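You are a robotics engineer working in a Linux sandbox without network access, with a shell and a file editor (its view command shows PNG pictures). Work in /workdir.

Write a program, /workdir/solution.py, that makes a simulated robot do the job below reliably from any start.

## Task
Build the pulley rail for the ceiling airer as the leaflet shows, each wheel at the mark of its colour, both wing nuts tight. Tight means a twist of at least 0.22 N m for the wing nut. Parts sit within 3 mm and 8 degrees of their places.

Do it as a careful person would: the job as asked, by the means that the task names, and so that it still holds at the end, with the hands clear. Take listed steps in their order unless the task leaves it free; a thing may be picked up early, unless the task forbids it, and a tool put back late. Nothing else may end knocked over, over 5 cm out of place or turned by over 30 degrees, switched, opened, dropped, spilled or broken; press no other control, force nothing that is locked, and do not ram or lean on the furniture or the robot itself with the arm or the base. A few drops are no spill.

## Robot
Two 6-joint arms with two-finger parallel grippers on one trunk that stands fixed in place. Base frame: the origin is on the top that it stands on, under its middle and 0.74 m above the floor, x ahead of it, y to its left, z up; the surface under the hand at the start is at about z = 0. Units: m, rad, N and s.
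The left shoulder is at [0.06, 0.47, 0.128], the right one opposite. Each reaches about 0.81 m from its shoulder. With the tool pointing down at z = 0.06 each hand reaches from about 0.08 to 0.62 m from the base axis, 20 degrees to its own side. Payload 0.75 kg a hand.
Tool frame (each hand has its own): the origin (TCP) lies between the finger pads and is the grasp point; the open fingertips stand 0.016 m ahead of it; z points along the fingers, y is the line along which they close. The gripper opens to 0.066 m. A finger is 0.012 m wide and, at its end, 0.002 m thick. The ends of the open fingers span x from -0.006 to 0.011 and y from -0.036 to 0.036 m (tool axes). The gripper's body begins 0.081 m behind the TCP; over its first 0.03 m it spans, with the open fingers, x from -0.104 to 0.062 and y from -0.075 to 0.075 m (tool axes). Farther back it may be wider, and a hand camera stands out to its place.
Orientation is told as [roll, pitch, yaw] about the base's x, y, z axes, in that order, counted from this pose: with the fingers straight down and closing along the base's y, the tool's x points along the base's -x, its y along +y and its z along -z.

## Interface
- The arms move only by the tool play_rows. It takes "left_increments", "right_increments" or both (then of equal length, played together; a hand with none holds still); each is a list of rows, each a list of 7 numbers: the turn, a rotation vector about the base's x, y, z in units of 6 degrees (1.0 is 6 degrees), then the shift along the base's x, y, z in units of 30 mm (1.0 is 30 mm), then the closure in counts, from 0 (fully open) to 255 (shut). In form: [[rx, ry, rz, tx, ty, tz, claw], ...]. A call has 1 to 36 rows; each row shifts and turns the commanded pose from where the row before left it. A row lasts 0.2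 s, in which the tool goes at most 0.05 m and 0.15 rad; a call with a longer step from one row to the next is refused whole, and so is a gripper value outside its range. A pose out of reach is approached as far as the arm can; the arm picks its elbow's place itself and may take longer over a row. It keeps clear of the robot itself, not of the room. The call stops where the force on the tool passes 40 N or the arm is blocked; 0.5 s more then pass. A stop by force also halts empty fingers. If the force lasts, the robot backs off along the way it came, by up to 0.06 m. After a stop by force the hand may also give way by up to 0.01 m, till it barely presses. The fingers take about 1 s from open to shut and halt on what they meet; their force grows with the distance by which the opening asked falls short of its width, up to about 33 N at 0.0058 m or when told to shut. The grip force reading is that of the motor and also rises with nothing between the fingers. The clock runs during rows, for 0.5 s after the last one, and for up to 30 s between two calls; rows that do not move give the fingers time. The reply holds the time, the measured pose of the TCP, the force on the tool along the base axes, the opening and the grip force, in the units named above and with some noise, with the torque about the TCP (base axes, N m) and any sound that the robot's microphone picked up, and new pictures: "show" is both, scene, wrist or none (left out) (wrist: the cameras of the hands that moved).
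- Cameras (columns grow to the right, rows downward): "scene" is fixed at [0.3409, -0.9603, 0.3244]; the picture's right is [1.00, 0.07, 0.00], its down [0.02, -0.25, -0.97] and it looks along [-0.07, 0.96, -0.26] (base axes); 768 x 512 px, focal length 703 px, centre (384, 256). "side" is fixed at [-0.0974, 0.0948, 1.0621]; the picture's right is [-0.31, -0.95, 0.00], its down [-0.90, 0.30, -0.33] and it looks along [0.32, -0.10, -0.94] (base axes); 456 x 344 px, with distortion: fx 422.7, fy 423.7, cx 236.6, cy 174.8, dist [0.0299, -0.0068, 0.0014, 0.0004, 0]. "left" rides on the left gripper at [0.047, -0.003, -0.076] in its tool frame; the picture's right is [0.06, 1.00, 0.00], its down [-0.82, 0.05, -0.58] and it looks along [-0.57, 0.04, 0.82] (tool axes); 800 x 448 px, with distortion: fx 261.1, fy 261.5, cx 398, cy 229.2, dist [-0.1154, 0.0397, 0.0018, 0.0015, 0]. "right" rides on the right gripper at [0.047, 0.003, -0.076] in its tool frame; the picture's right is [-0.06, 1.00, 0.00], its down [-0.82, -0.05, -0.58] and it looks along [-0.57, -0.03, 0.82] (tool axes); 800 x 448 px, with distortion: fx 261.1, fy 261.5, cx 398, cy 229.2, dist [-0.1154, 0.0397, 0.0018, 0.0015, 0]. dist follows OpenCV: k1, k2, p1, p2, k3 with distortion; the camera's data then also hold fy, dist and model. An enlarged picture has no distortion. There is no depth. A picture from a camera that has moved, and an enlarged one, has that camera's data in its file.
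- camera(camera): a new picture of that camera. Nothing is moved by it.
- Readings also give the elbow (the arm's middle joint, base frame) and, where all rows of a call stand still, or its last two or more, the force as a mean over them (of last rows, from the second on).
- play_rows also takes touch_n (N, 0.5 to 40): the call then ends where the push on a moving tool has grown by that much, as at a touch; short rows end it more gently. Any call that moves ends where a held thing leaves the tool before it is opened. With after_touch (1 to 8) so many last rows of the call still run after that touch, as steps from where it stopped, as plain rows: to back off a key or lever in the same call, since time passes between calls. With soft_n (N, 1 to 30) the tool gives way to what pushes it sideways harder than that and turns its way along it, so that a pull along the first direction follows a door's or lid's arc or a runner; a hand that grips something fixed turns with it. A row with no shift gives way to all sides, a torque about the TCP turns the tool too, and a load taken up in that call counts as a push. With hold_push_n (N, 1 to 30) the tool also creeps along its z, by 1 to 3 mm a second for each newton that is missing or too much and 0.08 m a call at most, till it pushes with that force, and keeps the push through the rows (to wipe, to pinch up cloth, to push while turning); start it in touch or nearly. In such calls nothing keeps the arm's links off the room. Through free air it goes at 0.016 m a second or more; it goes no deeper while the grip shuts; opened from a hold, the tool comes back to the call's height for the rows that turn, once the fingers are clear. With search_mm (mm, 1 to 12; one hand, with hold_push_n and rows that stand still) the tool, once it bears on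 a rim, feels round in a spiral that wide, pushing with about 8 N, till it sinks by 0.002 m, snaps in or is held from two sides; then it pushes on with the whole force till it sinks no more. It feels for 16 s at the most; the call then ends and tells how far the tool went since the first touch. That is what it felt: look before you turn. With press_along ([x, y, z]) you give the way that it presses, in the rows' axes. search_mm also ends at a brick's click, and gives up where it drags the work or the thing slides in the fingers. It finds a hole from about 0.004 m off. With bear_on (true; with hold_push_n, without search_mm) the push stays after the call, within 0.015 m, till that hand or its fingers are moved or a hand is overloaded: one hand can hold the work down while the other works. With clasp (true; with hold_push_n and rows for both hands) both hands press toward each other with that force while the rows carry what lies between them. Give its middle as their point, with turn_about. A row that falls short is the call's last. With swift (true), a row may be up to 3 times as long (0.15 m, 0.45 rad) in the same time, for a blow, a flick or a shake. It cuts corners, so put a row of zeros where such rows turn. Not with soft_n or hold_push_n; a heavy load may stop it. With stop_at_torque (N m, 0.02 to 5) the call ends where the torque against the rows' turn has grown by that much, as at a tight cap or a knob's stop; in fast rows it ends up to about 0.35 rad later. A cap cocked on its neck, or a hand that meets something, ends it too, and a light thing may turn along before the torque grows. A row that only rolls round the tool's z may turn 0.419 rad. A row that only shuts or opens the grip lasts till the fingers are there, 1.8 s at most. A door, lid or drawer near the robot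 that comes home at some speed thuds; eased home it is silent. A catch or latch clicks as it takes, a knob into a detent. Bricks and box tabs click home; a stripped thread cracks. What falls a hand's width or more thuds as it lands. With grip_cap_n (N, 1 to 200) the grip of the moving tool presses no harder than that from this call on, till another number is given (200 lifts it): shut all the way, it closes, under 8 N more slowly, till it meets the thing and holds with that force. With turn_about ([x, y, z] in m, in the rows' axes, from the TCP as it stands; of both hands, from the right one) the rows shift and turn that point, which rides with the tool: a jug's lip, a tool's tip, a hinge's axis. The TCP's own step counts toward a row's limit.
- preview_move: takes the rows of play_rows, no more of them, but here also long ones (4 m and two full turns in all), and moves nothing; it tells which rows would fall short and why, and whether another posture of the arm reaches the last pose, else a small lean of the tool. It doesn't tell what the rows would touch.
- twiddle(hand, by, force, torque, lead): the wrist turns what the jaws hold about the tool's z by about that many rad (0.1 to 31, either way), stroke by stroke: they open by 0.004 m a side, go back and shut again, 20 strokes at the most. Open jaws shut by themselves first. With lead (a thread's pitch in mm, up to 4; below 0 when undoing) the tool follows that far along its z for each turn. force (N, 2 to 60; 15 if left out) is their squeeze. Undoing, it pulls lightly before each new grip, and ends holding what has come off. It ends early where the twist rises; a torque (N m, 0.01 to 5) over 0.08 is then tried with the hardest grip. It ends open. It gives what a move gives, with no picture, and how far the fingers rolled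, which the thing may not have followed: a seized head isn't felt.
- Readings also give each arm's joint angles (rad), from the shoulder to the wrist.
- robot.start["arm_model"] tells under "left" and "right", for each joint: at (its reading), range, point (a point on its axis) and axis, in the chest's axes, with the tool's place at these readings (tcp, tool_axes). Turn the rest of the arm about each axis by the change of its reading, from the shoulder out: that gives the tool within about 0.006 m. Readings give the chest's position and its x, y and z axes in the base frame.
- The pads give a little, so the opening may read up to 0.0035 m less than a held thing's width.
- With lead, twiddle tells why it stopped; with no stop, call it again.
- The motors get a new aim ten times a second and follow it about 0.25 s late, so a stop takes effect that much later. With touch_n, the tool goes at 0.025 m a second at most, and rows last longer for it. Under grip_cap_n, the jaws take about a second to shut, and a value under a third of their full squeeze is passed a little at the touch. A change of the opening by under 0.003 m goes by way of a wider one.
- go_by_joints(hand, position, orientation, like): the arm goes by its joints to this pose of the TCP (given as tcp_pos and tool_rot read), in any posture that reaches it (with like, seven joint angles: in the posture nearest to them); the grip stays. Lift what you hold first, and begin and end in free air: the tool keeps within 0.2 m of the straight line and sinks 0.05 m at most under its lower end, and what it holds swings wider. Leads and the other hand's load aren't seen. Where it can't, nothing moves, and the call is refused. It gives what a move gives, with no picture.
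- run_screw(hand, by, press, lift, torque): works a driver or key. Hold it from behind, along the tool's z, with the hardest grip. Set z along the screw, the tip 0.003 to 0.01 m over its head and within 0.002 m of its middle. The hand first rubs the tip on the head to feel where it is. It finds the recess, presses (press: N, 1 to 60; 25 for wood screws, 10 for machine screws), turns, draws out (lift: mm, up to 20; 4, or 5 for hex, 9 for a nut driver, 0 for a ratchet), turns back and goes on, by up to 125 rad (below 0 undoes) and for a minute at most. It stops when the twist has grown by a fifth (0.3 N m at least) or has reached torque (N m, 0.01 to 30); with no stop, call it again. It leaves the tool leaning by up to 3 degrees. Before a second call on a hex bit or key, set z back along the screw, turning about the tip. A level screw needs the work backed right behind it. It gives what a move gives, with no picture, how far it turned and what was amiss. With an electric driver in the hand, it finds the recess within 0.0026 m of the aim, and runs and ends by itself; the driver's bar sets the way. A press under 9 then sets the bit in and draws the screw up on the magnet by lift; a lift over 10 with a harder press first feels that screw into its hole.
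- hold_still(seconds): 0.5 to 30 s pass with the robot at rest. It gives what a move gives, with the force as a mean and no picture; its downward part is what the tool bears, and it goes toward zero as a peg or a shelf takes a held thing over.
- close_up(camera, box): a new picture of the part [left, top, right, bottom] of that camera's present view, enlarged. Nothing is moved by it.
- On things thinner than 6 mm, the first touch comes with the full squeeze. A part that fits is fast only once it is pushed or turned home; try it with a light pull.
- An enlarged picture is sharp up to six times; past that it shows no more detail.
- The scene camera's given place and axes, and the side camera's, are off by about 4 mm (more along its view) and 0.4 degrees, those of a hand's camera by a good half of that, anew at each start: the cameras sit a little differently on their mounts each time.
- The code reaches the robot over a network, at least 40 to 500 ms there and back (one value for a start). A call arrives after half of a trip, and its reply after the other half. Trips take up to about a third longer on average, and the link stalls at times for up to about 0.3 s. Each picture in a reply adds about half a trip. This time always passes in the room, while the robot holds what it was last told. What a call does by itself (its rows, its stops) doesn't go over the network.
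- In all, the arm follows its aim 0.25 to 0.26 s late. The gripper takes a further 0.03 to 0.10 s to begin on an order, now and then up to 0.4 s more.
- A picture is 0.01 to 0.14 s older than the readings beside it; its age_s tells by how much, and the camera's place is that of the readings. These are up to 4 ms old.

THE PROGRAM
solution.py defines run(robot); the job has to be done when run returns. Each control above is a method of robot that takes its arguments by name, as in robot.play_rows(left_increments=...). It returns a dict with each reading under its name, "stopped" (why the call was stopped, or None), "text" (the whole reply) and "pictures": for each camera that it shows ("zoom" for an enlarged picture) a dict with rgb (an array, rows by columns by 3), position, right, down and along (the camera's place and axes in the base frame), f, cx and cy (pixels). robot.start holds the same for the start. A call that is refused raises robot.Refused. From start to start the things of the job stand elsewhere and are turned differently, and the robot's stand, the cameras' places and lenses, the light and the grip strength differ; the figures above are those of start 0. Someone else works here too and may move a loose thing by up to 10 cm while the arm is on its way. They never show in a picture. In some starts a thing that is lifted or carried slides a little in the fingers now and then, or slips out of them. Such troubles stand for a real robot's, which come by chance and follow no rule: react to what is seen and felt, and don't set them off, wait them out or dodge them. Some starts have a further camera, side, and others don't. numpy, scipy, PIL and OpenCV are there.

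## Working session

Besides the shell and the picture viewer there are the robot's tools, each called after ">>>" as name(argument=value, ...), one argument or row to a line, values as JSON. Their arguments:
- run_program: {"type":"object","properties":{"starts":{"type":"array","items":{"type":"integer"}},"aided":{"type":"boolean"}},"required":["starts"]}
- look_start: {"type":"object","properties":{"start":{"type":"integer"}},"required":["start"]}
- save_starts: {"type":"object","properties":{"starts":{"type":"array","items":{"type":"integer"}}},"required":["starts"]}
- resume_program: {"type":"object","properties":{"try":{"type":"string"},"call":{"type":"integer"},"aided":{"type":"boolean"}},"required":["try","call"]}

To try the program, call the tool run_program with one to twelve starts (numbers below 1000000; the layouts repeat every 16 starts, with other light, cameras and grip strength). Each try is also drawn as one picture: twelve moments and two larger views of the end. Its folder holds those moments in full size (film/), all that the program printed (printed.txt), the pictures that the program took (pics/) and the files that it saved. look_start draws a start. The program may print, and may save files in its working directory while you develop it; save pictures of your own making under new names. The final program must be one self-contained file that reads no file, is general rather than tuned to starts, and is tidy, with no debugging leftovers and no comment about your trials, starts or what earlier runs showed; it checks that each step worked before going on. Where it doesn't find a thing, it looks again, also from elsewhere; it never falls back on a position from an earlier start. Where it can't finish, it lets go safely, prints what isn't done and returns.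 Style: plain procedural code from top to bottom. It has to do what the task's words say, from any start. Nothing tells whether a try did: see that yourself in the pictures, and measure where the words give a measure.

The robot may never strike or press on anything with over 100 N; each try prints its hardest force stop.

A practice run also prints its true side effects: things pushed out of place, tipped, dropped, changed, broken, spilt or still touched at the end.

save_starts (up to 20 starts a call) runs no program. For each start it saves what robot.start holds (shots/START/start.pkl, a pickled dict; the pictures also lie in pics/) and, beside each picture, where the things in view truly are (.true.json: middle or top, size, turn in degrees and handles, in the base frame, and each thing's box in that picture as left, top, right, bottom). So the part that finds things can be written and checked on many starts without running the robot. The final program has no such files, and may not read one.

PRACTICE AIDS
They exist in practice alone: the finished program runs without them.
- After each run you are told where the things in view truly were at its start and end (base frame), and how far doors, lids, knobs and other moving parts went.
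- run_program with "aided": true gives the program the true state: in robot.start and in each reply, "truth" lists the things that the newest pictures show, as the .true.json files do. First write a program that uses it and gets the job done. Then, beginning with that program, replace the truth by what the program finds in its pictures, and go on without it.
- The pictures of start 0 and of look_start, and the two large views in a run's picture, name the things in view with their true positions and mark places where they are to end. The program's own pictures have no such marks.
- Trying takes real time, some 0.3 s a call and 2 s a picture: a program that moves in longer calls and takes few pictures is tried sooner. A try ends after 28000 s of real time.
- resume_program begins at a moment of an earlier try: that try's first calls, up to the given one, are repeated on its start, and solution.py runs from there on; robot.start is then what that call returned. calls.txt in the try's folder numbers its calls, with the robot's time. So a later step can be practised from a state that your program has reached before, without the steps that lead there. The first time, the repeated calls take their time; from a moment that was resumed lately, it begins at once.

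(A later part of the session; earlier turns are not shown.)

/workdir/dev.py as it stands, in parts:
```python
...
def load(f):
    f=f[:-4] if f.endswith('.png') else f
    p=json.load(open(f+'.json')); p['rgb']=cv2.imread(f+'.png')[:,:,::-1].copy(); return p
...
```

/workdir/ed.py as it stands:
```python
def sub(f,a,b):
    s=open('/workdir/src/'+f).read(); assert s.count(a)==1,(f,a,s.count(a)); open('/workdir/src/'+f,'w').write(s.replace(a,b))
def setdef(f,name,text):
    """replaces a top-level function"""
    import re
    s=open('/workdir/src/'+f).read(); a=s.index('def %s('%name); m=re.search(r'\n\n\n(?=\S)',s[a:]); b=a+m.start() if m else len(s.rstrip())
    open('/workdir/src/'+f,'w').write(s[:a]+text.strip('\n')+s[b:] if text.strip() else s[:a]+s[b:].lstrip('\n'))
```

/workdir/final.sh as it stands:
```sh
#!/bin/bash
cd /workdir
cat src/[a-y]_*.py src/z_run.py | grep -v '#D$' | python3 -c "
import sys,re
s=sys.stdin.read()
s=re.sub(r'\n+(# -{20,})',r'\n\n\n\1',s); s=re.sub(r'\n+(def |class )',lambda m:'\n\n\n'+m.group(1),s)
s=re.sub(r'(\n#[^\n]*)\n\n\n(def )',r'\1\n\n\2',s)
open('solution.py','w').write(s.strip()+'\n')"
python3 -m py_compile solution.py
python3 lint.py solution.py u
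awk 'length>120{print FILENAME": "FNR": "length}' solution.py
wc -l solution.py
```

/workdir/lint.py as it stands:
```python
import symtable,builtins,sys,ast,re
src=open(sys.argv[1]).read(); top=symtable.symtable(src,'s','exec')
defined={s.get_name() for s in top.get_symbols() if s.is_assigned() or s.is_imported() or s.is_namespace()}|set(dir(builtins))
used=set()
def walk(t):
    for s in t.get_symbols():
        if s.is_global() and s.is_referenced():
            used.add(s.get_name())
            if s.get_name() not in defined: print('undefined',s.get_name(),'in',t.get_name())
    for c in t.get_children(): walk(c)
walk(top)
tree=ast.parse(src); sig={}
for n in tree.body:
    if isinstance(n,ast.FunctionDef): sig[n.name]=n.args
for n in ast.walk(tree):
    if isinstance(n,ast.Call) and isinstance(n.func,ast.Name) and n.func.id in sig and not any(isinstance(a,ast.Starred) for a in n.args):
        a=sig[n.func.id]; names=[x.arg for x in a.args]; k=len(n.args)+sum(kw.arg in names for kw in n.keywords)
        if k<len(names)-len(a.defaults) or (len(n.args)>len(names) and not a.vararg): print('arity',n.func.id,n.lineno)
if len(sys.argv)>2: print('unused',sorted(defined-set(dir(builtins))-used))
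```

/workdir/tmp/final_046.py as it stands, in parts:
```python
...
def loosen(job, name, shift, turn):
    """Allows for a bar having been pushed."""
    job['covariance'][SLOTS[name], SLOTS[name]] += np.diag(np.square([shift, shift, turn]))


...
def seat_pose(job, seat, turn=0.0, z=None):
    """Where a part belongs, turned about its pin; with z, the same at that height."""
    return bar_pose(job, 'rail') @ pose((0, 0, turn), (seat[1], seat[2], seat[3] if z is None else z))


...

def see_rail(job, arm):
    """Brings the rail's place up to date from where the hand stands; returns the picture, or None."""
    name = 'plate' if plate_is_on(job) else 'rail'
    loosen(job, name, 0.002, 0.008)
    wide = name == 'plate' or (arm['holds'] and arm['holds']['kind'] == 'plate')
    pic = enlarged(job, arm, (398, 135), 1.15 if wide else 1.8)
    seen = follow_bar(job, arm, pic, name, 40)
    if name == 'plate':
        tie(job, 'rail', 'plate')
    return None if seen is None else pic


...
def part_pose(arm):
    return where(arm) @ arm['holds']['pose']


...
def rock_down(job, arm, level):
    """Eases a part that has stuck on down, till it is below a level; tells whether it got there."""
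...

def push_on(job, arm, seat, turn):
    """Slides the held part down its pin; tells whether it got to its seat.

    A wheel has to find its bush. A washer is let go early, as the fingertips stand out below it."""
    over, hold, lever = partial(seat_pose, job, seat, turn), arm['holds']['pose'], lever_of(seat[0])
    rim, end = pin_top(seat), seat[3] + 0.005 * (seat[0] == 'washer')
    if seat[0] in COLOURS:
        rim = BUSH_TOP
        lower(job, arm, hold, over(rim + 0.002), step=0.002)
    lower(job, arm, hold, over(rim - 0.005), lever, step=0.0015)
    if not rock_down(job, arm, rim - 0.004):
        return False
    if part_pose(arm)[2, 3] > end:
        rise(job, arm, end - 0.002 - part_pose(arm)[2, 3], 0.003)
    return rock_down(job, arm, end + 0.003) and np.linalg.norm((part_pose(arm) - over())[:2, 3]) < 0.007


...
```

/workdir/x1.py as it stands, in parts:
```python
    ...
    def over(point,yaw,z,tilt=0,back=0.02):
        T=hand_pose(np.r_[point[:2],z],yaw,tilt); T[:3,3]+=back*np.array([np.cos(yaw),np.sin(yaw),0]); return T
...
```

```bash
cd /workdir && cat > solution.py <<'E'
def run(robot):
    print(robot.start['right_tcp_pos'], robot.start['right_tool_rot'], robot.start['right_contact_force'])
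    robot.camera(camera='right')
    robot.close_up(camera='right', box=[176, 11, 620, 259])
    robot.camera(camera='scene')
E
sed -n '/^def follow_bar(/,/^def wood(/p;/^def loosen(/,/^def tie(/p;/^def let_go(/,/^def lever_of(/p;/^def seat_pose(/,/^def handover_spot(/p;/^def bar_pose(/,/^def loosen(/p;/^def enlarged(/,/^def picture_of(/p;/^def seek_rail(/,/^def calibrate(/p' tmp/final_046.py
```

```text
def bar_pose(job, name, state=None):
    x, y, yaw = (job['state'] if state is None else state)[SLOTS[name]]
    return pose((0, 0, yaw), (x, y, bar_level(job, name)))


def loosen(job, name, shift, turn):
def loosen(job, name, shift, turn):
    """Allows for a bar having been pushed."""
    job['covariance'][SLOTS[name], SLOTS[name]] += np.diag(np.square([shift, shift, turn]))


def tie(job, name, other):
def follow_bar(job, arm, pic, name, least=100):
    """Fits the rail or the plate near where the filter has it; returns its pose in the camera, or None."""
    place, blind, outline = partial(bar_pose, job, name), behind_fingers(arm, pic), bar_outline(job, name)
    guess, spread = expected(job, arm, pic, place)
    if len(in_picture(pic, guess, outline(inv(guess)[:3, 3]), blind)[0]) < least:
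        return None
    span = min(3 * spread[3:].max() + 0.002, 0.04)
    seen, share, information = locate(pic, outline, guess, 3 * spread + ([0.005] * 3 + [0.002] * 3), span, span / 2,
                                      blind, turn_grid(1.5 * spread[:3], (0.04, 0.03, 0.02)))
    if share < 0.58:
        return None
    return seen if learn_from(job, arm, pic, seen, information, place) else None


def wood(tone):
def seat_pose(job, seat, turn=0.0, z=None):
    """Where a part belongs, turned about its pin; with z, the same at that height."""
    return bar_pose(job, 'rail') @ pose((0, 0, turn), (seat[1], seat[2], seat[3] if z is None else z))


def handover_spot(job, giver, taker, kind, hold):
def enlarged(job, arm, middle, times):
    half = np.array([400, 224]) / times
    middle = np.clip(middle, half, (800, 448) - half)
    box = [int(v) for v in np.r_[middle - half, middle + half]]
    return noted(arm, job['robot'].close_up(camera=arm['hand'], box=box)['pictures']['zoom'])


def picture_of(job, arm, point, radius):
def seek_rail(job, arm):
    """Looks for the rail from above, wherever it may be; under the plate it is found by the plate."""
    name = 'plate' if plate_is_on(job) else 'rail'
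    take_turn(job, arm)
    for x, y, z in ((0.28, 0.09, 0.22), (0.22, 0.06, 0.24), (0.34, 0.12, 0.22), (0.26, 0.16, 0.27)):
        pic = view_from(job, arm, hand_pose((x, arm['side'] * y, z), 0))
        shown = find_bar(job, arm, pic, name) or name in job['found'] and follow_bar(job, arm, pic, name) is not None
        if shown:
            if name == 'plate':
                tie(job, 'rail', 'plate')
            return pic
    raise Setback('the rail was not found')


def calibrate(job, arm):
def let_go(job, arm):
    set_gap(job, arm, open_gap(release(arm)['kind']))
    move(job, arm, [raised(where(arm), 0.02), raised(at_travel_height(where(arm)), 0.01)])
    if arm['unsure']:
        rebase(job, arm, aim_for(arm, where(arm)))


def lever_of(kind):
```

>>> resume_program(
  try="046_start71",
  call=133,
)

```text
start 71: the program ran to its end; ended at 258 s after 3 calls; force stops 0; side effects: airer roller1 is still touched; picture: runs/047_start71/film.png
truly, at the start (base frame, m): steel pulley rail middle [0.302, -0.046, 0.02], turned -78.0 degrees; white guide roller middle [0.17, -0.324, 0.009], turned 33.0 degrees; white guide roller middle [0.379, -0.419, 0.009], turned -7.0 degrees; white guide roller middle [0.276, -0.291, 0.009], turned 162.0 degrees; brass bush middle [0.096, 0.326, 0.009], turned 47.0 degrees; red pulley wheel middle [0.356, 0.185, 0.007], turned -80.0 degrees; brass bush middle [0.293, 0.328, 0.009], turned 117.0 degrees; yellow pulley wheel middle [0.258, 0.197, 0.007], turned -113.0 degrees; brass bush middle [0.108, 0.032, 0.009], turned -41.0 degrees; green pulley wheel middle [0.429, 0.287, 0.007], turned 86.0 degrees; brass bush middle [0.662, 0.204, 0.009], turned 63.0 degrees; blue pulley wheel middle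 [0.177, 0.205, 0.007], turned -10.0 degrees; teal cover plate middle [0.443, -0.022, 0.014], turned -89.0 degrees; black spacer middle [0.27, -0.429, 0.009], turned -159.0 degrees; orange fibre washer middle [0.446, -0.24, 0.016], turned -89.0 degrees; black spacer middle [0.313, -0.369, 0.009], turned -154.0 degrees
truly, at the end (base frame, m): steel pulley rail middle [0.297, -0.052, 0.02], turned -79.0 degrees; white guide roller middle [0.317, -0.048, 0.014], turned 62.0 degrees; white guide roller middle [0.329, -0.111, 0.014], turned 39.0 degrees; white guide roller middle [0.304, 0.014, 0.014], turned 131.0 degrees; brass bush middle [0.096, 0.326, 0.009], turned 47.0 degrees; red pulley wheel middle [0.356, 0.185, 0.007], turned -80.0 degrees; brass bush middle [0.293, 0.328, 0.009], turned 117.0 degrees; yellow pulley wheel middle [0.258, 0.197, 0.007], turned -113.0 degrees; brass bush middle [0.108, 0.032, 0.009], turned -41.0 degrees; green pulley wheel middle [0.429, 0.287, 0.007], turned 86.0 degrees; brass bush middle [0.662, 0.204, 0.009], turned 63.0 degrees; blue pulley wheel middle [0.177, 0.205, 0.007], turned -10.0 degrees; teal cover plate middle [0.443, -0.022, 0.014], turned -89.0 degrees; black spacer middle [0.324, -0.195, 0.014], turned -129.0 degrees; orange fibre washer middle [0.446, -0.24, 0.016], turned -89.0 degrees; black spacer middle [0.267, 0.089, 0.014], turned -80.0 degrees
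[0.3361, -0.1091, 0.0282] [-0.049, 0.08, 1.117] [1.0, 1.9, 7.7]
```

```bash
cd /workdir && cp tmp/final_046.py solution.py && cmp solution.py runs/046_start71/solution.py && echo same; ls runs/047_start71/pics
```

```text
same
165_right.json
165_right.png
166_zoom.json
166_zoom.png
167_scene.json
167_scene.png
```

```bash
cd /workdir && grep -ln "def see_rail" src/* && grep -ln "def push_on" src/* && python3 - <<'E'
import glob
from ed import sub
f1=[f for f in glob.glob('src/*.py') if 'def see_rail(' in open(f).read()][0]
f2=[f for f in glob.glob('src/*.py') if 'def push_on(' in open(f).read()][0]
def rep(f,a,b):
    s=open(f).read(); assert s.count(a)==1,(f,a,s.count(a)); open(f,'w').write(s.replace(a,b))
rep(f1,"def see_rail(job, arm):","def see_rail(job, arm, slack=0.002):")
rep(f1,"    loosen(job, name, 0.002, 0.008)\n","    loosen(job, name, slack, 4 * slack)\n")
rep(f2,"rock_down(job, arm, end + 0.003) and np.linalg.norm((part_pose(arm) - over())[:2, 3]) < 0.007","rock_down(job, arm, end + 0.003) and is_round_pin(job, arm, seat)")
rep(f2,"def push_on(job, arm, seat, turn):",'''def off_pin(job, arm, seat):
    return np.linalg.norm((part_pose(arm) - seat_pose(job, seat))[:2, 3])


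def is_round_pin(job, arm, seat):
    """Whether the held part came down round its pin; one that has strayed may have drawn the rail along."""
    if off_pin(job, arm, seat) < 0.007:
        return True
    return seat[0] != 'plate' and see_rail(job, arm, 0.005) is not None and off_pin(job, arm, seat) < 0.004


def push_on(job, arm, seat, turn):''')
E
./final.sh; diff tmp/final_046.py solution.py; cp solution.py tmp/final_048.py; sed -n '/^def build(/,/^def run(/p' solution.py
cat >> solution.py <<'E'


COUNT = [0]
def is_round_pin(job, arm, seat):
    COUNT[0] += 1
    before = off_pin(job, arm, seat)
    if (before < 0.007 and COUNT[0] < 5) or seat[0] == 'plate':
        print(seat, 'off', round(before, 4))
        return before < 0.007
    seen = see_rail(job, arm, 0.005) is not None
    after = off_pin(job, arm, seat)
    print(seat, 'off', round(before, 4), 'seen', seen, 'after', round(after, 4))
    if seat[0] == 'washer':
        raise KeyboardInterrupt
    return before < 0.007 or (seen and after < 0.004)

_run = run
def run(robot):
    try:
        _run(robot)
    except KeyboardInterrupt:
        print('stop')
E
```

```text
src/k_look.py
src/l_steps.py
unused ['run']
2069 solution.py
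1546c1546
< def see_rail(job, arm):
---
> def see_rail(job, arm, slack=0.002):
1549c1549
<     loosen(job, name, 0.002, 0.008)
---
>     loosen(job, name, slack, 4 * slack)
1771a1772,1782
> def off_pin(job, arm, seat):
>     return np.linalg.norm((part_pose(arm) - seat_pose(job, seat))[:2, 3])
> 
> 
> def is_round_pin(job, arm, seat):
>     """Whether the held part came down round its pin; one that has strayed may have drawn the rail along."""
>     if off_pin(job, arm, seat) < 0.007:
>         return True
>     return seat[0] != 'plate' and see_rail(job, arm, 0.005) is not None and off_pin(job, arm, seat) < 0.004
> 
> 
1786c1797
<     return rock_down(job, arm, end + 0.003) and np.linalg.norm((part_pose(arm) - over())[:2, 3]) < 0.007
---
>     return rock_down(job, arm, end + 0.003) and is_round_pin(job, arm, seat)
def build(job):
    seats = seats_of(job)
    for number, seat in enumerate(seats):
        wanted = sum(other[0] == seat[0] for other in seats[number:])
        if not persist(job, partial(fit_part, job, seat, wanted)):
            print('Not done:', ', '.join(other[0] for other in seats[number:]))
            return
    print('The rail is built and both wing nuts are tight.')


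def run(robot):
```

>>> resume_program(
  try="046_start71",
  call=0,
)

```text
refused: call: 1 to 726 in that try
```

```bash
cd /workdir && cp tmp/final_046.py solution.py
```

```text
(no output)
```

```bash
cd /workdir && grep -n "robot.start\|\.start\[" tmp/final_048.py; sed -n '/^def make_job(/,/^def free_hands(/p;/^def make_arm(/,/^def line(/p;/^def park(/,/^def take_turn(/p' tmp/final_048.py; ls shots | tr '\n' ' '
```

```text
1956:    job = dict(robot=robot, arms={hand: make_arm(robot.start, hand) for hand in ('left', 'right')},
def make_arm(start, hand):
    read = tool_pose(start, hand)
    return dict(hand=hand, side=1 if hand == 'left' else -1, read=read, aim=read, sag=np.zeros(6), claw=0.0,
                gap=start[hand + '_finger_gap'], errors=np.zeros(15), holds=None, unsure=False,
                shoulder=np.add(start['chest position'], start['arm_model'][hand]['point'][1]),
                lens=start['pictures'][hand], mount=inv(read) @ camera_pose(start['pictures'][hand]))


# ---------------------------------------------------------------- fitting outlines to pictures
# An outline is an array of edge samples: point (3), direction of the edge (3), weight.

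def line(a, b, n, weight=1.0):
def park(job, arm):
    if np.linalg.norm(where(arm)[:2, 3] - (0.22, 0.42 * arm['side'])) > 0.03:
        T = hand_pose((0.22, 0.42 * arm['side'], 0.2), 0)
        move(job, arm, way_to(job, arm, T) if job['stands'] else [T])


def take_turn(job, arm):
def make_job(robot):
    job = dict(robot=robot, arms={hand: make_arm(robot.start, hand) for hand in ('left', 'right')},
               fitted=[], things=[], others=np.zeros((0, 4)), tried=None, nut_yaw=0.0, held_at=np.array([0.3, 0]))
    return job


def prepare(job):
    """Calibrates both arms, maps the table and reads the rail's marks."""
    job.update(found=set(), stands=[])
    start_filter(job)
    for arm in job['arms'].values():
        rebase(job, arm, hand_pose((0.22, 0.42 * arm['side'], 0.22), 0))
    views = []
    for arm in job['arms'].values():
        views += calibrate(job, arm) + survey(job, arm)
    if 'plate' not in job['found']:
        raise Setback('the plate was not found')
    job['rest'], job['things'] = bar_pose(job, 'plate'), things_in(job, views)
    job['stands'] = stands_of(job)
    maps = table_maps(views)
    chart(job, *maps)
    job['bare'], job['patches'] = maps[0], []
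    job['marks'] = read_marks(job, views)


def free_hands(job):
0 1 10 11 12 13 14 15 2 3 4 5 6 7 8 9 
```

>>> save_starts(
  starts=[71],
)

```text
shots/71: start.pkl, pics/000_scene.true.json, pics/000_right.true.json, pics/000_left.true.json, pics/000_side.true.json
```

```bash
cd /workdir && cp tmp/final_048.py solution.py && cat >> solution.py <<'E'


import pickle
COUNT = [0]
def is_round_pin(job, arm, seat):
    COUNT[0] += 1
    before = off_pin(job, arm, seat)
    if (before < 0.007 and COUNT[0] < 5) or seat[0] == 'plate':
        print(seat, 'off', round(before, 4))
        return before < 0.007
    seen = see_rail(job, arm, 0.005) is not None
    after = off_pin(job, arm, seat)
    print(seat, 'off', round(before, 4), 'seen', seen, 'after', round(after, 4))
    if COUNT[0] >= 10:
        raise KeyboardInterrupt
    return before < 0.007 or (seen and after < 0.004)

class Proxy:
    def __init__(self, robot):
        self.robot, self.first = robot, True
        self.start = pickle.load(open('/workdir/shots/71/start.pkl', 'rb'))
    def __getattr__(self, name):
        if name == 'go_by_joints' and self.first:
            self.first = False
            return lambda **k: self.robot.start
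        return getattr(self.robot, name)

_run = run
def run(robot):
    try:
        _run(Proxy(robot))
    except KeyboardInterrupt:
        print('stop')
E
grep -n "pickle\|open(" rec.py | head
```

```text
2:import pickle, time
7:    def __init__(s,robot): s.r=robot; s.start=robot.start; s.Refused=robot.Refused; s.last=robot.start; LOG.append(('start',{},slim(robot.start),0)); s.f=open('log.pkl','wb'); pickle.dump(LOG[0],s.f)
14:            pickle.dump(LOG[-1],s.f); s.f.flush()
18:    pickle.dump(({k:v for k,v in job.items() if k!='robot'},len(LOG)-1),open('ck%02d.pkl'%number,'wb'))
21:    job,c=pickle.load(open('/workdir/runs/'+path,'rb'))
26:    with open('trace.txt', 'a') as f:
```

>>> resume_program(
  try="046_start71",
  call=1,
)

```text
start 71: the program ran to its end; ended at 487 s after 270 calls; force stops 0; side effects: airer wheel0 is still touched; picture: runs/049_start71/film.png
truly, at the start (base frame, m): steel pulley rail middle [0.302, -0.046, 0.02], turned -78.0 degrees; white guide roller middle [0.17, -0.324, 0.009], turned 33.0 degrees; white guide roller middle [0.379, -0.419, 0.009], turned -7.0 degrees; white guide roller middle [0.276, -0.291, 0.009], turned 162.0 degrees; brass bush middle [0.096, 0.326, 0.009], turned 47.0 degrees; red pulley wheel middle [0.356, 0.185, 0.007], turned -80.0 degrees; brass bush middle [0.293, 0.328, 0.009], turned 117.0 degrees; yellow pulley wheel middle [0.258, 0.197, 0.007], turned -113.0 degrees; brass bush middle [0.108, 0.032, 0.009], turned -41.0 degrees; green pulley wheel middle [0.429, 0.287, 0.007], turned 86.0 degrees; brass bush middle [0.662, 0.204, 0.009], turned 63.0 degrees; blue pulley wheel middle [0.177, 0.205, 0.007], turned -10.0 degrees; teal cover plate middle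 [0.443, -0.022, 0.014], turned -89.0 degrees; black spacer middle [0.27, -0.429, 0.009], turned -159.0 degrees; orange fibre washer middle [0.446, -0.24, 0.016], turned -89.0 degrees; black spacer middle [0.313, -0.369, 0.009], turned -154.0 degrees
truly, at the end (base frame, m): steel pulley rail middle [0.298, -0.05, 0.02], turned -79.0 degrees; white guide roller middle [0.317, -0.046, 0.014], turned 63.0 degrees; white guide roller middle [0.33, -0.109, 0.014], turned 69.0 degrees; white guide roller middle [0.305, 0.016, 0.014], turned 131.0 degrees; brass bush middle [0.289, -0.019, 0.014], turned 48.0 degrees; red pulley wheel middle [0.277, 0.043, 0.014], turned -96.0 degrees; brass bush middle [0.277, 0.043, 0.014], turned 102.0 degrees; yellow pulley wheel middle [0.258, 0.197, 0.007], turned -113.0 degrees; brass bush middle [0.314, -0.145, 0.014], turned -29.0 degrees; green pulley wheel middle [0.429, 0.287, 0.007], turned 86.0 degrees; brass bush middle [0.302, -0.082, 0.014], turned 32.0 degrees; blue pulley wheel middle [0.177, 0.205, 0.007], turned -10.0 degrees; teal cover plate middle [0.443, -0.022, 0.014], turned -89.0 degrees; black spacer middle [0.325, -0.193, 0.014], turned -129.0 degrees; orange fibre washer middle [0.446, -0.24, 0.016], turned -89.0 degrees; black spacer middle [0.268, 0.092, 0.014], turned -81.0 degrees
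('spacer', -0.145, 0.0, 0.005) off 0.0017
('spacer', 0.145, 0.0, 0.005) off 0.0006
('roller', -0.064, 0.022, 0.005) off 0.0015
('roller', 0.0, 0.022, 0.005) off 0.0003
('roller', 0.064, 0.022, 0.005) off 0.0059 seen True after 0.0004
('bush', -0.096, 0.0, 0.005) off 0.0009 seen True after 0.0003
('bush', -0.032, 0.0, 0.005) off 0.0004 seen True after 0.0004
('bush', 0.032, 0.0, 0.005) off 0.0002 seen True after 0.0002
('bush', 0.096, 0.0, 0.005) off 0.0004 seen True after 0.0
('red', -0.096, 0.0, 0.007) off 0.001 seen True after 0.0007
stop
```

```bash
cd /workdir && cp tmp/final_046.py solution.py
```

```text
(no output)
```

```bash
cd /workdir && ./final.sh && cmp solution.py tmp/final_048.py && echo same && rm -rf tmp/src_048 && cp -r src tmp/src_048; grep -n -i -E "trace|dbg|debug|pickle|open\(|truth|Proxy|COUNT\[" solution.py
```

```text
unused ['run']
2069 solution.py
same
```

>>> run_program(
  starts=[74,75,76,77,78,79,80,81,82,83],
)

```text
start 74: the program ran to its end; ended at 1654 s after 775 calls; force stops 0; side effects: none; picture: runs/050_start74/film.png
truly, at the start (base frame, m): steel pulley rail middle [0.297, -0.031, 0.02], turned -95.0 degrees; white guide roller middle [0.187, -0.28, 0.009], turned 165.0 degrees; white guide roller middle [0.285, -0.371, 0.009], turned 144.0 degrees; white guide roller middle [0.223, -0.092, 0.009], turned 88.0 degrees; brass bush middle [0.088, 0.104, 0.009], turned -92.0 degrees; red pulley wheel middle [0.361, 0.232, 0.007], turned -100.0 degrees; brass bush middle [0.153, 0.098, 0.009], turned -10.0 degrees; yellow pulley wheel middle [0.28, 0.201, 0.007], turned -69.0 degrees; brass bush middle [0.279, 0.287, 0.009], turned 94.0 degrees; green pulley wheel middle [0.431, 0.278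, 0.007], turned -84.0 degrees; brass bush middle [0.573, 0.23, 0.009], turned 52.0 degrees; blue pulley wheel middle [0.177, 0.294, 0.007], turned -21.0 degrees; teal cover plate middle [0.421, -0.021, 0.014], turned -91.0 degrees; black spacer middle [0.206, -0.435, 0.009], turned 25.0 degrees; orange fibre washer middle [0.419, -0.239, 0.016], turned -91.0 degrees; black spacer middle [0.546, -0.392, 0.009], turned -96.0 degrees
truly, at the end (base frame, m): steel pulley rail middle [0.292, -0.033, 0.02], turned -94.0 degrees; white guide roller middle [0.312, -0.035, 0.014], turned 179.0 degrees; white guide roller middle [0.307, -0.099, 0.014], turned -172.0 degrees; white guide roller middle [0.317, 0.029, 0.014], turned 86.0 degrees; brass bush middle [0.288, -0.065, 0.014], turned -107.0 degrees; red pulley wheel middle [0.297, 0.062, 0.014], turned -117.0 degrees; brass bush middle [0.283, -0.129, 0.014], turned -20.0 degrees; yellow pulley wheel middle [0.293, -0.002, 0.014], turned -97.0 degrees; brass bush middle [0.298, 0.063, 0.014], turned 78.0 degrees; green pulley wheel middle [0.288, -0.065, 0.014], turned -145.0 degrees; brass bush middle [0.293, -0.001, 0.014], turned -14.0 degrees; blue pulley wheel middle [0.283, -0.129, 0.014], turned -43.0 degrees; teal cover plate middle [0.29, -0.033, 0.025], turned -95.0 degrees; black spacer middle [0.279, -0.177, 0.014], turned 71.0 degrees; orange fibre washer middle [0.302, 0.112, 0.029], turned -9.0 degrees; black spacer middle [0.301, 0.111, 0.014], turned -4.0 degrees
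Setback: the spacer is not where it was
Setback: the plate slipped out of the fingers
The rail is built and both wing nuts are tight.

start 75: the program ran to its end; ended at 1312 s after 656 calls; force stops 0; side effects: none; picture: runs/050_start75/film.png
truly, at the start (base frame, m): steel pulley rail middle [0.31, -0.067, 0.02], turned -82.0 degrees; white guide roller middle [0.231, -0.144, 0.009], turned 147.0 degrees; white guide roller middle [0.223, -0.412, 0.009], turned 180.0 degrees; white guide roller middle [0.156, -0.155, 0.009], turned 61.0 degrees; brass bush middle [0.325, 0.345, 0.009], turned 131.0 degrees; red pulley wheel middle [0.338, 0.207, 0.007], turned -129.0 degrees; brass bush middle [0.039, 0.256, 0.009], turned 141.0 degrees; yellow pulley wheel middle [0.115, -0.026, 0.007], turned 13.0 degrees; brass bush middle [0.514, 0.239, 0.009], turned -94.0 degrees; green pulley wheel middle [0.255, 0.166, 0.007], turned 84.0 degrees; brass bush middle [0.44, 0.147, 0.009], turned 100.0 degrees; blue pulley wheel middle [0.203, 0.085, 0.007], turned 64.0 degrees; teal cover plate middle [0.438, -0.074, 0.014], turned -86.0 degrees; black spacer middle [0.138, -0.09, 0.009], turned -79.0 degrees; orange fibre washer middle [0.453, -0.291, 0.016], turned -86.0 degrees; black spacer middle [0.114, -0.182, 0.009], turned 134.0 degrees
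truly, at the end (base frame, m): steel pulley rail middle [0.302, -0.062, 0.02], turned -82.0 degrees; white guide roller middle [0.313, 0.004, 0.014], turned 177.0 degrees; white guide roller middle [0.33, -0.122, 0.014], turned -105.0 degrees; white guide roller middle [0.321, -0.059, 0.014], turned 75.0 degrees; brass bush middle [0.287, 0.033, 0.014], turned 146.0 degrees; red pulley wheel middle [0.286, 0.033, 0.014], turned -144.0 degrees; yellow pulley wheel middle [0.295, -0.03, 0.014], turned 119.0 degrees; brass bush middle [0.304, -0.094, 0.014], turned -94.0 degrees; green pulley wheel middle [0.304, -0.094, 0.014], turned 70.0 degrees; brass bush middle [0.313, -0.157, 0.014], turned 39.0 degrees; blue pulley wheel middle [0.313, -0.157, 0.014], turned 32.0 degrees; teal cover plate middle [0.299, -0.061, 0.025], turned -82.0 degrees; black spacer middle [0.28, 0.082, 0.014], turned -64.0 degrees; orange fibre washer middle [0.279, 0.082, 0.029], turned -78.0 degrees; black spacer middle [0.319, -0.206, 0.014], turned 104.0 degrees; orange fibre washer middle [0.319, -0.206, 0.029], turned -64.0 degrees
The rail is built and both wing nuts are tight.

start 76: the program ran to its end; ended at 1565 s after 758 calls; force stops 0; side effects: none; picture: runs/050_start76/film.png
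truly, at the start (base frame, m): steel pulley rail middle [0.296, -0.057, 0.02], turned -91.0 degrees; white guide roller middle [0.216, -0.282, 0.009], turned 171.0 degrees; white guide roller middle [0.237, 0.034, 0.009], turned 107.0 degrees; white guide roller middle [0.353, -0.141, 0.009], turned -173.0 degrees; brass bush middle [0.655, 0.143, 0.009], turned 107.0 degrees; red pulley wheel middle [0.338, 0.169, 0.007], turned 161.0 degrees; brass bush middle [0.434, 0.311, 0.009], turned 27.0 degrees; yellow pulley wheel middle [0.171, 0.146, 0.007], turned -120.0 degrees; brass bush middle [0.18, 0.225, 0.009], turned -71.0 degrees; green pulley wheel middle [0.433, 0.193, 0.007], turned 166.0 degrees; brass bush middle [0.469, 0.263, 0.009], turned 68.0 degrees; blue pulley wheel middle [0.277, 0.27, 0.007], turned 94.0 degrees; teal cover plate middle [0.449, -0.044, 0.014], turned -93.0 degrees; black spacer middle [0.119, -0.271, 0.009], turned -58.0 degrees; orange fibre washer middle [0.436, -0.262, 0.016], turned -93.0 degrees; black spacer middle [0.305, -0.373, 0.009], turned 80.0 degrees
truly, at the end (base frame, m): steel pulley rail middle [0.295, -0.056, 0.02], turned -91.0 degrees; white guide roller middle [0.313, -0.12, 0.014], turned -159.0 degrees; white guide roller middle [0.317, 0.007, 0.014], turned 122.0 degrees; white guide roller middle [0.315, -0.057, 0.014], turned -148.0 degrees; brass bush middle [0.29, -0.152, 0.014], turned 17.0 degrees; red pulley wheel middle [0.295, 0.04, 0.014], turned 145.0 degrees; brass bush middle [0.295, 0.04, 0.014], turned 42.0 degrees; yellow pulley wheel middle [0.294, -0.024, 0.014], turned -120.0 degrees; brass bush middle [0.292, -0.088, 0.014], turned -104.0 degrees; green pulley wheel middle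 [0.292, -0.088, 0.014], turned 104.0 degrees; brass bush middle [0.294, -0.024, 0.014], turned 98.0 degrees; blue pulley wheel middle [0.29, -0.152, 0.014], turned 49.0 degrees; teal cover plate middle [0.292, -0.056, 0.025], turned -92.0 degrees; black spacer middle [0.297, 0.089, 0.014], turned -59.0 degrees; orange fibre washer middle [0.296, 0.089, 0.029], turned -6.0 degrees; black spacer middle [0.289, -0.201, 0.014], turned 110.0 degrees
Setback: the spacer is not where it was
The rail is built and both wing nuts are tight.

start 77: the program ran to its end; ended at 1786 s after 877 calls; force stops 0; side effects: none; picture: runs/050_start77/film.png
truly, at the start (base frame, m): steel pulley rail middle [0.312, -0.095, 0.02], turned -89.0 degrees; white guide roller middle [0.361, -0.421, 0.009], turned -43.0 degrees; white guide roller middle [0.208, -0.127, 0.009], turned 72.0 degrees; white guide roller middle [0.25, -0.386, 0.009], turned 35.0 degrees; brass bush middle [0.116, -0.127, 0.009], turned 137.0 degrees; red pulley wheel middle [0.346, 0.158, 0.007], turned -155.0 degrees; brass bush middle [0.239, -0.057, 0.009], turned 28.0 degrees; yellow pulley wheel middle [0.154, 0.121, 0.007], turned 34.0 degrees; brass bush middle [0.425, 0.166, 0.009], turned 26.0 degrees; green pulley wheel middle [0.432, 0.25, 0.007], turned 94.0 degrees; brass bush middle [0.47, 0.115, 0.009], turned 134.0 degrees; blue pulley wheel middle [0.145, 0.227, 0.007], turned -69.0 degrees; teal cover plate middle [0.416, -0.09, 0.014], turned -90.0 degrees; black spacer middle [0.4, -0.449, 0.009], turned -20.0 degrees; orange fibre washer middle [0.416, -0.308, 0.016], turned -90.0 degrees; black spacer middle [0.188, -0.175, 0.009], turned -39.0 degrees
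truly, at the end (base frame, m): steel pulley rail middle [0.307, -0.094, 0.02], turned -88.0 degrees; white guide roller middle [0.329, -0.157, 0.014], turned 17.0 degrees; white guide roller middle [0.325, -0.029, 0.014], turned 102.0 degrees; white guide roller middle [0.327, -0.093, 0.014], turned 71.0 degrees; brass bush middle [0.308, -0.19, 0.014], turned 108.0 degrees; red pulley wheel middle [0.302, 0.002, 0.014], turned -170.0 degrees; brass bush middle [0.306, -0.126, 0.014], turned 45.0 degrees; yellow pulley wheel middle [0.304, -0.062, 0.014], turned 32.0 degrees; brass bush middle [0.302, 0.002, 0.014], turned 12.0 degrees; green pulley wheel middle [0.306, -0.126, 0.014], turned 94.0 degrees; brass bush middle [0.304, -0.062, 0.014], turned 104.0 degrees; blue pulley wheel middle [0.308, -0.191, 0.014], turned -99.0 degrees; teal cover plate middle [0.305, -0.094, 0.025], turned -88.0 degrees; black spacer middle [0.31, -0.239, 0.014], turned 25.0 degrees; orange fibre washer middle [0.301, 0.051, 0.029], turned -14.0 degrees; black spacer middle [0.301, 0.051, 0.014], turned -40.0 degrees
Setback: the washer does not go on its pin
The rail is built and both wing nuts are tight.

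start 78: the program ran to its end; ended at 1496 s after 723 calls; force stops 0; side effects: none; picture: runs/050_start78/film.png
truly, at the start (base frame, m): steel pulley rail middle [0.333, -0.064, 0.02], turned -86.0 degrees; white guide roller middle [0.482, -0.401, 0.009], turned 11.0 degrees; white guide roller middle [0.264, -0.181, 0.009], turned 36.0 degrees; white guide roller middle [0.287, -0.369, 0.009], turned 77.0 degrees; brass bush middle [0.273, 0.275, 0.009], turned 94.0 degrees; red pulley wheel middle [0.313, 0.196, 0.007], turned -98.0 degrees; brass bush middle [0.497, -0.024, 0.009], turned 35.0 degrees; yellow pulley wheel middle [0.081, 0.112, 0.007], turned 60.0 degrees; brass bush middle [0.18, 0.119, 0.009], turned 168.0 degrees; green pulley wheel middle [0.402, 0.275, 0.007], turned -114.0 degrees; brass bush middle [0.454, 0.159, 0.009], turned 176.0 degrees; blue pulley wheel middle [0.193, 0.306, 0.007], turned 97.0 degrees; teal cover plate middle [0.431, -0.07, 0.014], turned -90.0 degrees; black spacer middle [0.541, -0.309, 0.009], turned -66.0 degrees; orange fibre washer middle [0.431, -0.288, 0.016], turned -90.0 degrees; black spacer middle [0.263, -0.406, 0.009], turned 11.0 degrees
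truly, at the end (base frame, m): steel pulley rail middle [0.327, -0.072, 0.02], turned -86.0 degrees; white guide roller middle [0.351, -0.134, 0.014], turned 85.0 degrees; white guide roller middle [0.343, -0.007, 0.014], turned 66.0 degrees; white guide roller middle [0.347, -0.071, 0.014], turned 105.0 degrees; brass bush middle [0.319, 0.024, 0.014], turned 77.0 degrees; red pulley wheel middle [0.319, 0.023, 0.014], turned -115.0 degrees; brass bush middle [0.331, -0.168, 0.014], turned 66.0 degrees; yellow pulley wheel middle [0.323, -0.039, 0.014], turned 59.0 degrees; brass bush middle [0.327, -0.104, 0.014], turned 122.0 degrees; green pulley wheel middle [0.327, -0.104, 0.014], turned -145.0 degrees; brass bush middle [0.323, -0.04, 0.014], turned 146.0 degrees; blue pulley wheel middle [0.331, -0.168, 0.014], turned 37.0 degrees; teal cover plate middle [0.324, -0.071, 0.025], turned -86.0 degrees; black spacer middle [0.316, 0.073, 0.014], turned -99.0 degrees; orange fibre washer middle [0.316, 0.073, 0.029], turned -87.0 degrees; black spacer middle [0.334, -0.217, 0.014], turned 39.0 degrees
The rail is built and both wing nuts are tight.

start 79: the program ran to its end; ended at 1548 s after 684 calls; force stops 0; side effects: none; picture: runs/050_start79/film.png
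truly, at the start (base frame, m): steel pulley rail middle [0.257, -0.087, 0.02], turned 86.0 degrees; white guide roller middle [0.262, -0.408, 0.009], turned 74.0 degrees; white guide roller middle [0.346, -0.161, 0.009], turned -75.0 degrees; white guide roller middle [0.485, -0.34, 0.009], turned 119.0 degrees; brass bush middle [0.287, 0.161, 0.009], turned -82.0 degrees; red pulley wheel middle [0.327, 0.228, 0.007], turned -110.0 degrees; brass bush middle [0.41, 0.13, 0.009], turned -115.0 degrees; yellow pulley wheel middle [0.344, 0.155, 0.007], turned -76.0 degrees; brass bush middle [0.086, 0.015, 0.009], turned 105.0 degrees; green pulley wheel middle [0.307, 0.322, 0.007], turned 61.0 degrees; brass bush middle [0.269, 0.25, 0.009], turned 70.0 degrees; blue pulley wheel middle [0.099, 0.283, 0.007], turned -46.0 degrees; teal cover plate middle [0.405, -0.089, 0.014], turned -90.0 degrees; black spacer middle [0.329, -0.346, 0.009], turned 3.0 degrees; orange fibre washer middle [0.406, -0.307, 0.016], turned -90.0 degrees; black spacer middle [0.104, -0.141, 0.009], turned 31.0 degrees
truly, at the end (base frame, m): steel pulley rail middle [0.258, -0.086, 0.02], turned 87.0 degrees; white guide roller middle [0.235, -0.149, 0.014], turned 135.0 degrees; white guide roller middle [0.241, -0.021, 0.014], turned 4.0 degrees; white guide roller middle [0.238, -0.085, 0.014], turned -180.0 degrees; brass bush middle [0.262, -0.054, 0.014], turned -97.0 degrees; red pulley wheel middle [0.256, -0.181, 0.014], turned -139.0 degrees; brass bush middle [0.259, -0.118, 0.014], turned -141.0 degrees; yellow pulley wheel middle [0.259, -0.118, 0.014], turned -106.0 degrees; brass bush middle [0.256, -0.182, 0.014], turned -166.0 degrees; green pulley wheel middle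 [0.262, -0.054, 0.014], turned 16.0 degrees; brass bush middle [0.265, 0.01, 0.014], turned 40.0 degrees; blue pulley wheel middle [0.265, 0.01, 0.014], turned -59.0 degrees; teal cover plate middle [0.26, -0.085, 0.025], turned -93.0 degrees; black spacer middle [0.254, -0.231, 0.014], turned 18.0 degrees; orange fibre washer middle [0.267, 0.06, 0.029], turned -94.0 degrees; black spacer middle [0.267, 0.059, 0.014], turned 32.0 degrees
Setback: the bush is not where it was
The rail is built and both wing nuts are tight.

start 80: the program ran to its end; ended at 1535 s after 744 calls; force stops 0; side effects: none; picture: runs/050_start80/film.png
truly, at the start (base frame, m): steel pulley rail middle [0.308, -0.046, 0.02], turned -92.0 degrees; white guide roller middle [0.205, -0.164, 0.009], turned 131.0 degrees; white guide roller middle [0.385, -0.408, 0.009], turned -20.0 degrees; white guide roller middle [0.476, -0.407, 0.009], turned 46.0 degrees; brass bush middle [0.179, 0.128, 0.009], turned -45.0 degrees; red pulley wheel middle [0.308, 0.182, 0.007], turned -115.0 degrees; brass bush middle [0.325, 0.286, 0.009], turned 27.0 degrees; yellow pulley wheel middle [0.069, 0.096, 0.007], turned -121.0 degrees; brass bush middle [0.237, 0.001, 0.009], turned 139.0 degrees; green pulley wheel middle [0.386, 0.319, 0.007], turned 168.0 degrees; brass bush middle [0.426, 0.15, 0.009], turned 123.0 degrees; blue pulley wheel middle [0.112, 0.234, 0.007], turned 12.0 degrees; teal cover plate middle [0.431, -0.078, 0.014], turned -90.0 degrees; black spacer middle [0.19, -0.252, 0.009], turned 164.0 degrees; orange fibre washer middle [0.432, -0.296, 0.016], turned -90.0 degrees; black spacer middle [0.215, -0.074, 0.009], turned -156.0 degrees
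truly, at the end (base frame, m): steel pulley rail middle [0.295, -0.057, 0.02], turned -91.0 degrees; white guide roller middle [0.317, 0.006, 0.014], turned 131.0 degrees; white guide roller middle [0.315, -0.058, 0.014], turned 14.0 degrees; white guide roller middle [0.313, -0.122, 0.014], turned 92.0 degrees; brass bush middle [0.292, -0.089, 0.014], turned -40.0 degrees; brass bush middle [0.295, 0.039, 0.014], turned -5.0 degrees; yellow pulley wheel middle [0.294, -0.025, 0.014], turned 104.0 degrees; brass bush middle [0.29, -0.153, 0.014], turned 124.0 degrees; green pulley wheel middle [0.292, -0.089, 0.014], turned 32.0 degrees; brass bush middle [0.294, -0.025, 0.014], turned 114.0 degrees; blue pulley wheel middle [0.29, -0.153, 0.014], turned -3.0 degrees; teal cover plate middle [0.292, -0.057, 0.025], turned -92.0 degrees; black spacer middle [0.29, -0.202, 0.014], turned 149.0 degrees; orange fibre washer middle [0.297, 0.088, 0.029], turned -2.0 degrees; black spacer middle [0.297, 0.088, 0.014], turned -141.0 degrees; orange fibre washer middle [0.288, -0.202, 0.029], turned -77.0 degrees
Setback: the washer was not gripped
The rail is built and both wing nuts are tight.

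start 81: the program ran to its end; ended at 1382 s after 785 calls; force stops 0; side effects: none; picture: runs/050_start81/film.png
truly, at the start (base frame, m): steel pulley rail middle [0.302, -0.05, 0.02], turned -90.0 degrees; white guide roller middle [0.363, -0.133, 0.009], turned 99.0 degrees; white guide roller middle [0.298, -0.393, 0.009], turned -27.0 degrees; white guide roller middle [0.182, -0.419, 0.009], turned 0.0 degrees; brass bush middle [0.41, 0.271, 0.009], turned 137.0 degrees; red pulley wheel middle [0.395, 0.188, 0.007], turned -135.0 degrees; brass bush middle [0.235, -0.004, 0.009], turned 63.0 degrees; yellow pulley wheel middle [0.211, 0.19, 0.007], turned 32.0 degrees; brass bush middle [0.21, 0.057, 0.009], turned 31.0 degrees; green pulley wheel middle [0.324, 0.276, 0.007], turned -74.0 degrees; brass bush middle [0.365, -0.063, 0.009], turned -137.0 degrees; blue pulley wheel middle [0.122, 0.17, 0.007], turned 13.0 degrees; teal cover plate middle [0.43, -0.05, 0.014], turned -90.0 degrees; black spacer middle [0.217, -0.082, 0.009], turned -87.0 degrees; orange fibre washer middle [0.43, -0.268, 0.016], turned -90.0 degrees; black spacer middle [0.238, -0.278, 0.009], turned 168.0 degrees
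truly, at the end (base frame, m): steel pulley rail middle [0.3, -0.049, 0.02], turned -90.0 degrees; white guide roller middle [0.32, 0.014, 0.014], turned 154.0 degrees; white guide roller middle [0.32, -0.05, 0.014], turned -9.0 degrees; white guide roller middle [0.32, -0.114, 0.014], turned 61.0 degrees; brass bush middle [0.298, 0.046, 0.014], turned 108.0 degrees; red pulley wheel middle [0.298, 0.046, 0.014], turned -151.0 degrees; brass bush middle [0.299, -0.081, 0.014], turned 63.0 degrees; yellow pulley wheel middle [0.298, -0.018, 0.014], turned 2.0 degrees; brass bush middle [0.298, -0.018, 0.014], turned 30.0 degrees; green pulley wheel middle [0.299, -0.081, 0.014], turned -119.0 degrees; brass bush middle [0.298, -0.146, 0.014], turned -136.0 degrees; blue pulley wheel middle [0.298, -0.146, 0.014], turned -1.0 degrees; teal cover plate middle [0.366, -0.049, 0.002], turned -91.0 degrees; black spacer middle [0.298, 0.096, 0.014], turned -72.0 degrees; orange fibre washer middle [0.298, 0.096, 0.025], turned -14.0 degrees; black spacer middle [0.298, -0.194, 0.014], turned 169.0 degrees
Setback: the roller was not gripped
Setback: the plate slipped out of the fingers
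Setback: the washer is not on its seat
Setback: the washer does not go on its pin
Setback: the washer is not on its seat
Setback: no washer was found
Setback: no washer was found
Not done: washer, washer, nut, nut

start 82: the program ran to its end; ended at 1525 s after 730 calls; force stops 0; side effects: none; picture: runs/050_start82/film.png
truly, at the start (base frame, m): steel pulley rail middle [0.302, 0.0, 0.02], turned -90.0 degrees; white guide roller middle [0.219, -0.067, 0.009], turned -162.0 degrees; white guide roller middle [0.185, -0.338, 0.009], turned -56.0 degrees; white guide roller middle [0.087, -0.045, 0.009], turned -17.0 degrees; brass bush middle [0.369, -0.024, 0.009], turned 19.0 degrees; red pulley wheel middle [0.282, 0.281, 0.007], turned -118.0 degrees; brass bush middle [0.364, 0.254, 0.009], turned -147.0 degrees; yellow pulley wheel middle [0.126, 0.181, 0.007], turned -105.0 degrees; brass bush middle [0.548, 0.233, 0.009], turned -148.0 degrees; green pulley wheel middle [0.465, 0.302, 0.007], turned 68.0 degrees; brass bush middle [0.488, 0.233, 0.009], turned -136.0 degrees; blue pulley wheel middle [0.247, 0.39, 0.007], turned 125.0 degrees; teal cover plate middle [0.453, -0.002, 0.014], turned -93.0 degrees; black spacer middle [0.444, -0.35, 0.009], turned 106.0 degrees; orange fibre washer middle [0.442, -0.219, 0.016], turned -93.0 degrees; black spacer middle [0.203, -0.197, 0.009], turned -11.0 degrees
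truly, at the end (base frame, m): steel pulley rail middle [0.299, 0.001, 0.02], turned -90.0 degrees; white guide roller middle [0.319, 0.001, 0.014], turned 169.0 degrees; white guide roller middle [0.319, -0.063, 0.014], turned -27.0 degrees; white guide roller middle [0.319, 0.065, 0.014], turned -18.0 degrees; brass bush middle [0.297, -0.095, 0.014], turned 18.0 degrees; red pulley wheel middle [0.297, 0.097, 0.014], turned -132.0 degrees; brass bush middle [0.297, 0.097, 0.014], turned -176.0 degrees; yellow pulley wheel middle [0.297, 0.032, 0.014], turned -105.0 degrees; brass bush middle [0.297, 0.033, 0.014], turned 146.0 degrees; green pulley wheel middle [0.297, -0.032, 0.014], turned -23.0 degrees; brass bush middle [0.297, -0.031, 0.014], turned 179.0 degrees; blue pulley wheel middle [0.297, -0.095, 0.014], turned 4.0 degrees; teal cover plate middle [0.297, 0.0, 0.025], turned -90.0 degrees; black spacer middle [0.297, -0.145, 0.014], turned 176.0 degrees; orange fibre washer middle [0.298, 0.146, 0.029], turned -37.0 degrees; black spacer middle [0.297, 0.146, 0.014], turned 22.0 degrees
Setback: the spacer is not where it was
The rail is built and both wing nuts are tight.

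start 83: the program ran to its end; ended at 1645 s after 726 calls; force stops 0; side effects: none; picture: runs/050_start83/film.png
truly, at the start (base frame, m): steel pulley rail middle [0.318, -0.049, 0.02], turned -83.0 degrees; white guide roller middle [0.089, -0.238, 0.009], turned -43.0 degrees; white guide roller middle [0.245, -0.308, 0.009], turned -161.0 degrees; white guide roller middle [0.355, -0.277, 0.009], turned 93.0 degrees; brass bush middle [0.229, -0.15, 0.009], turned 82.0 degrees; red pulley wheel middle [0.324, 0.183, 0.007], turned 106.0 degrees; brass bush middle [0.207, 0.17, 0.009], turned -12.0 degrees; yellow pulley wheel middle [0.135, -0.009, 0.007], turned -85.0 degrees; brass bush middle [0.5, 0.006, 0.009], turned -65.0 degrees; green pulley wheel middle [0.336, 0.262, 0.007], turned -113.0 degrees; brass bush middle [0.358, 0.324, 0.009], turned -144.0 degrees; blue pulley wheel middle [0.162, 0.259, 0.007], turned 94.0 degrees; teal cover plate middle [0.43, -0.05, 0.014], turned -90.0 degrees; black spacer middle [0.308, -0.277, 0.009], turned -15.0 degrees; orange fibre washer middle [0.43, -0.268, 0.016], turned -90.0 degrees; black spacer middle [0.509, -0.433, 0.009], turned -157.0 degrees
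truly, at the end (base frame, m): steel pulley rail middle [0.311, -0.053, 0.02], turned -83.0 degrees; white guide roller middle [0.323, 0.013, 0.014], turned -43.0 degrees; white guide roller middle [0.339, -0.114, 0.014], turned -160.0 degrees; white guide roller middle [0.331, -0.051, 0.014], turned 153.0 degrees; brass bush middle [0.321, -0.149, 0.014], turned 66.0 degrees; red pulley wheel middle [0.297, 0.042, 0.014], turned 91.0 degrees; brass bush middle [0.306, -0.022, 0.014], turned -43.0 degrees; yellow pulley wheel middle [0.306, -0.022, 0.014], turned -24.0 degrees; brass bush middle [0.313, -0.085, 0.014], turned -118.0 degrees; green pulley wheel middle [0.313, -0.085, 0.014], turned -157.0 degrees; brass bush middle [0.297, 0.042, 0.014], turned -172.0 degrees; blue pulley wheel middle [0.321, -0.149, 0.014], turned 50.0 degrees; teal cover plate middle [0.309, -0.054, 0.025], turned -83.0 degrees; black spacer middle [0.291, 0.09, 0.014], turned 0.0 degrees; orange fibre washer middle [0.291, 0.09, 0.029], turned -83.0 degrees; black spacer middle [0.327, -0.197, 0.014], turned -113.0 degrees
Setback: the roller is not where it was
The rail is built and both wing nuts are tight.
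```

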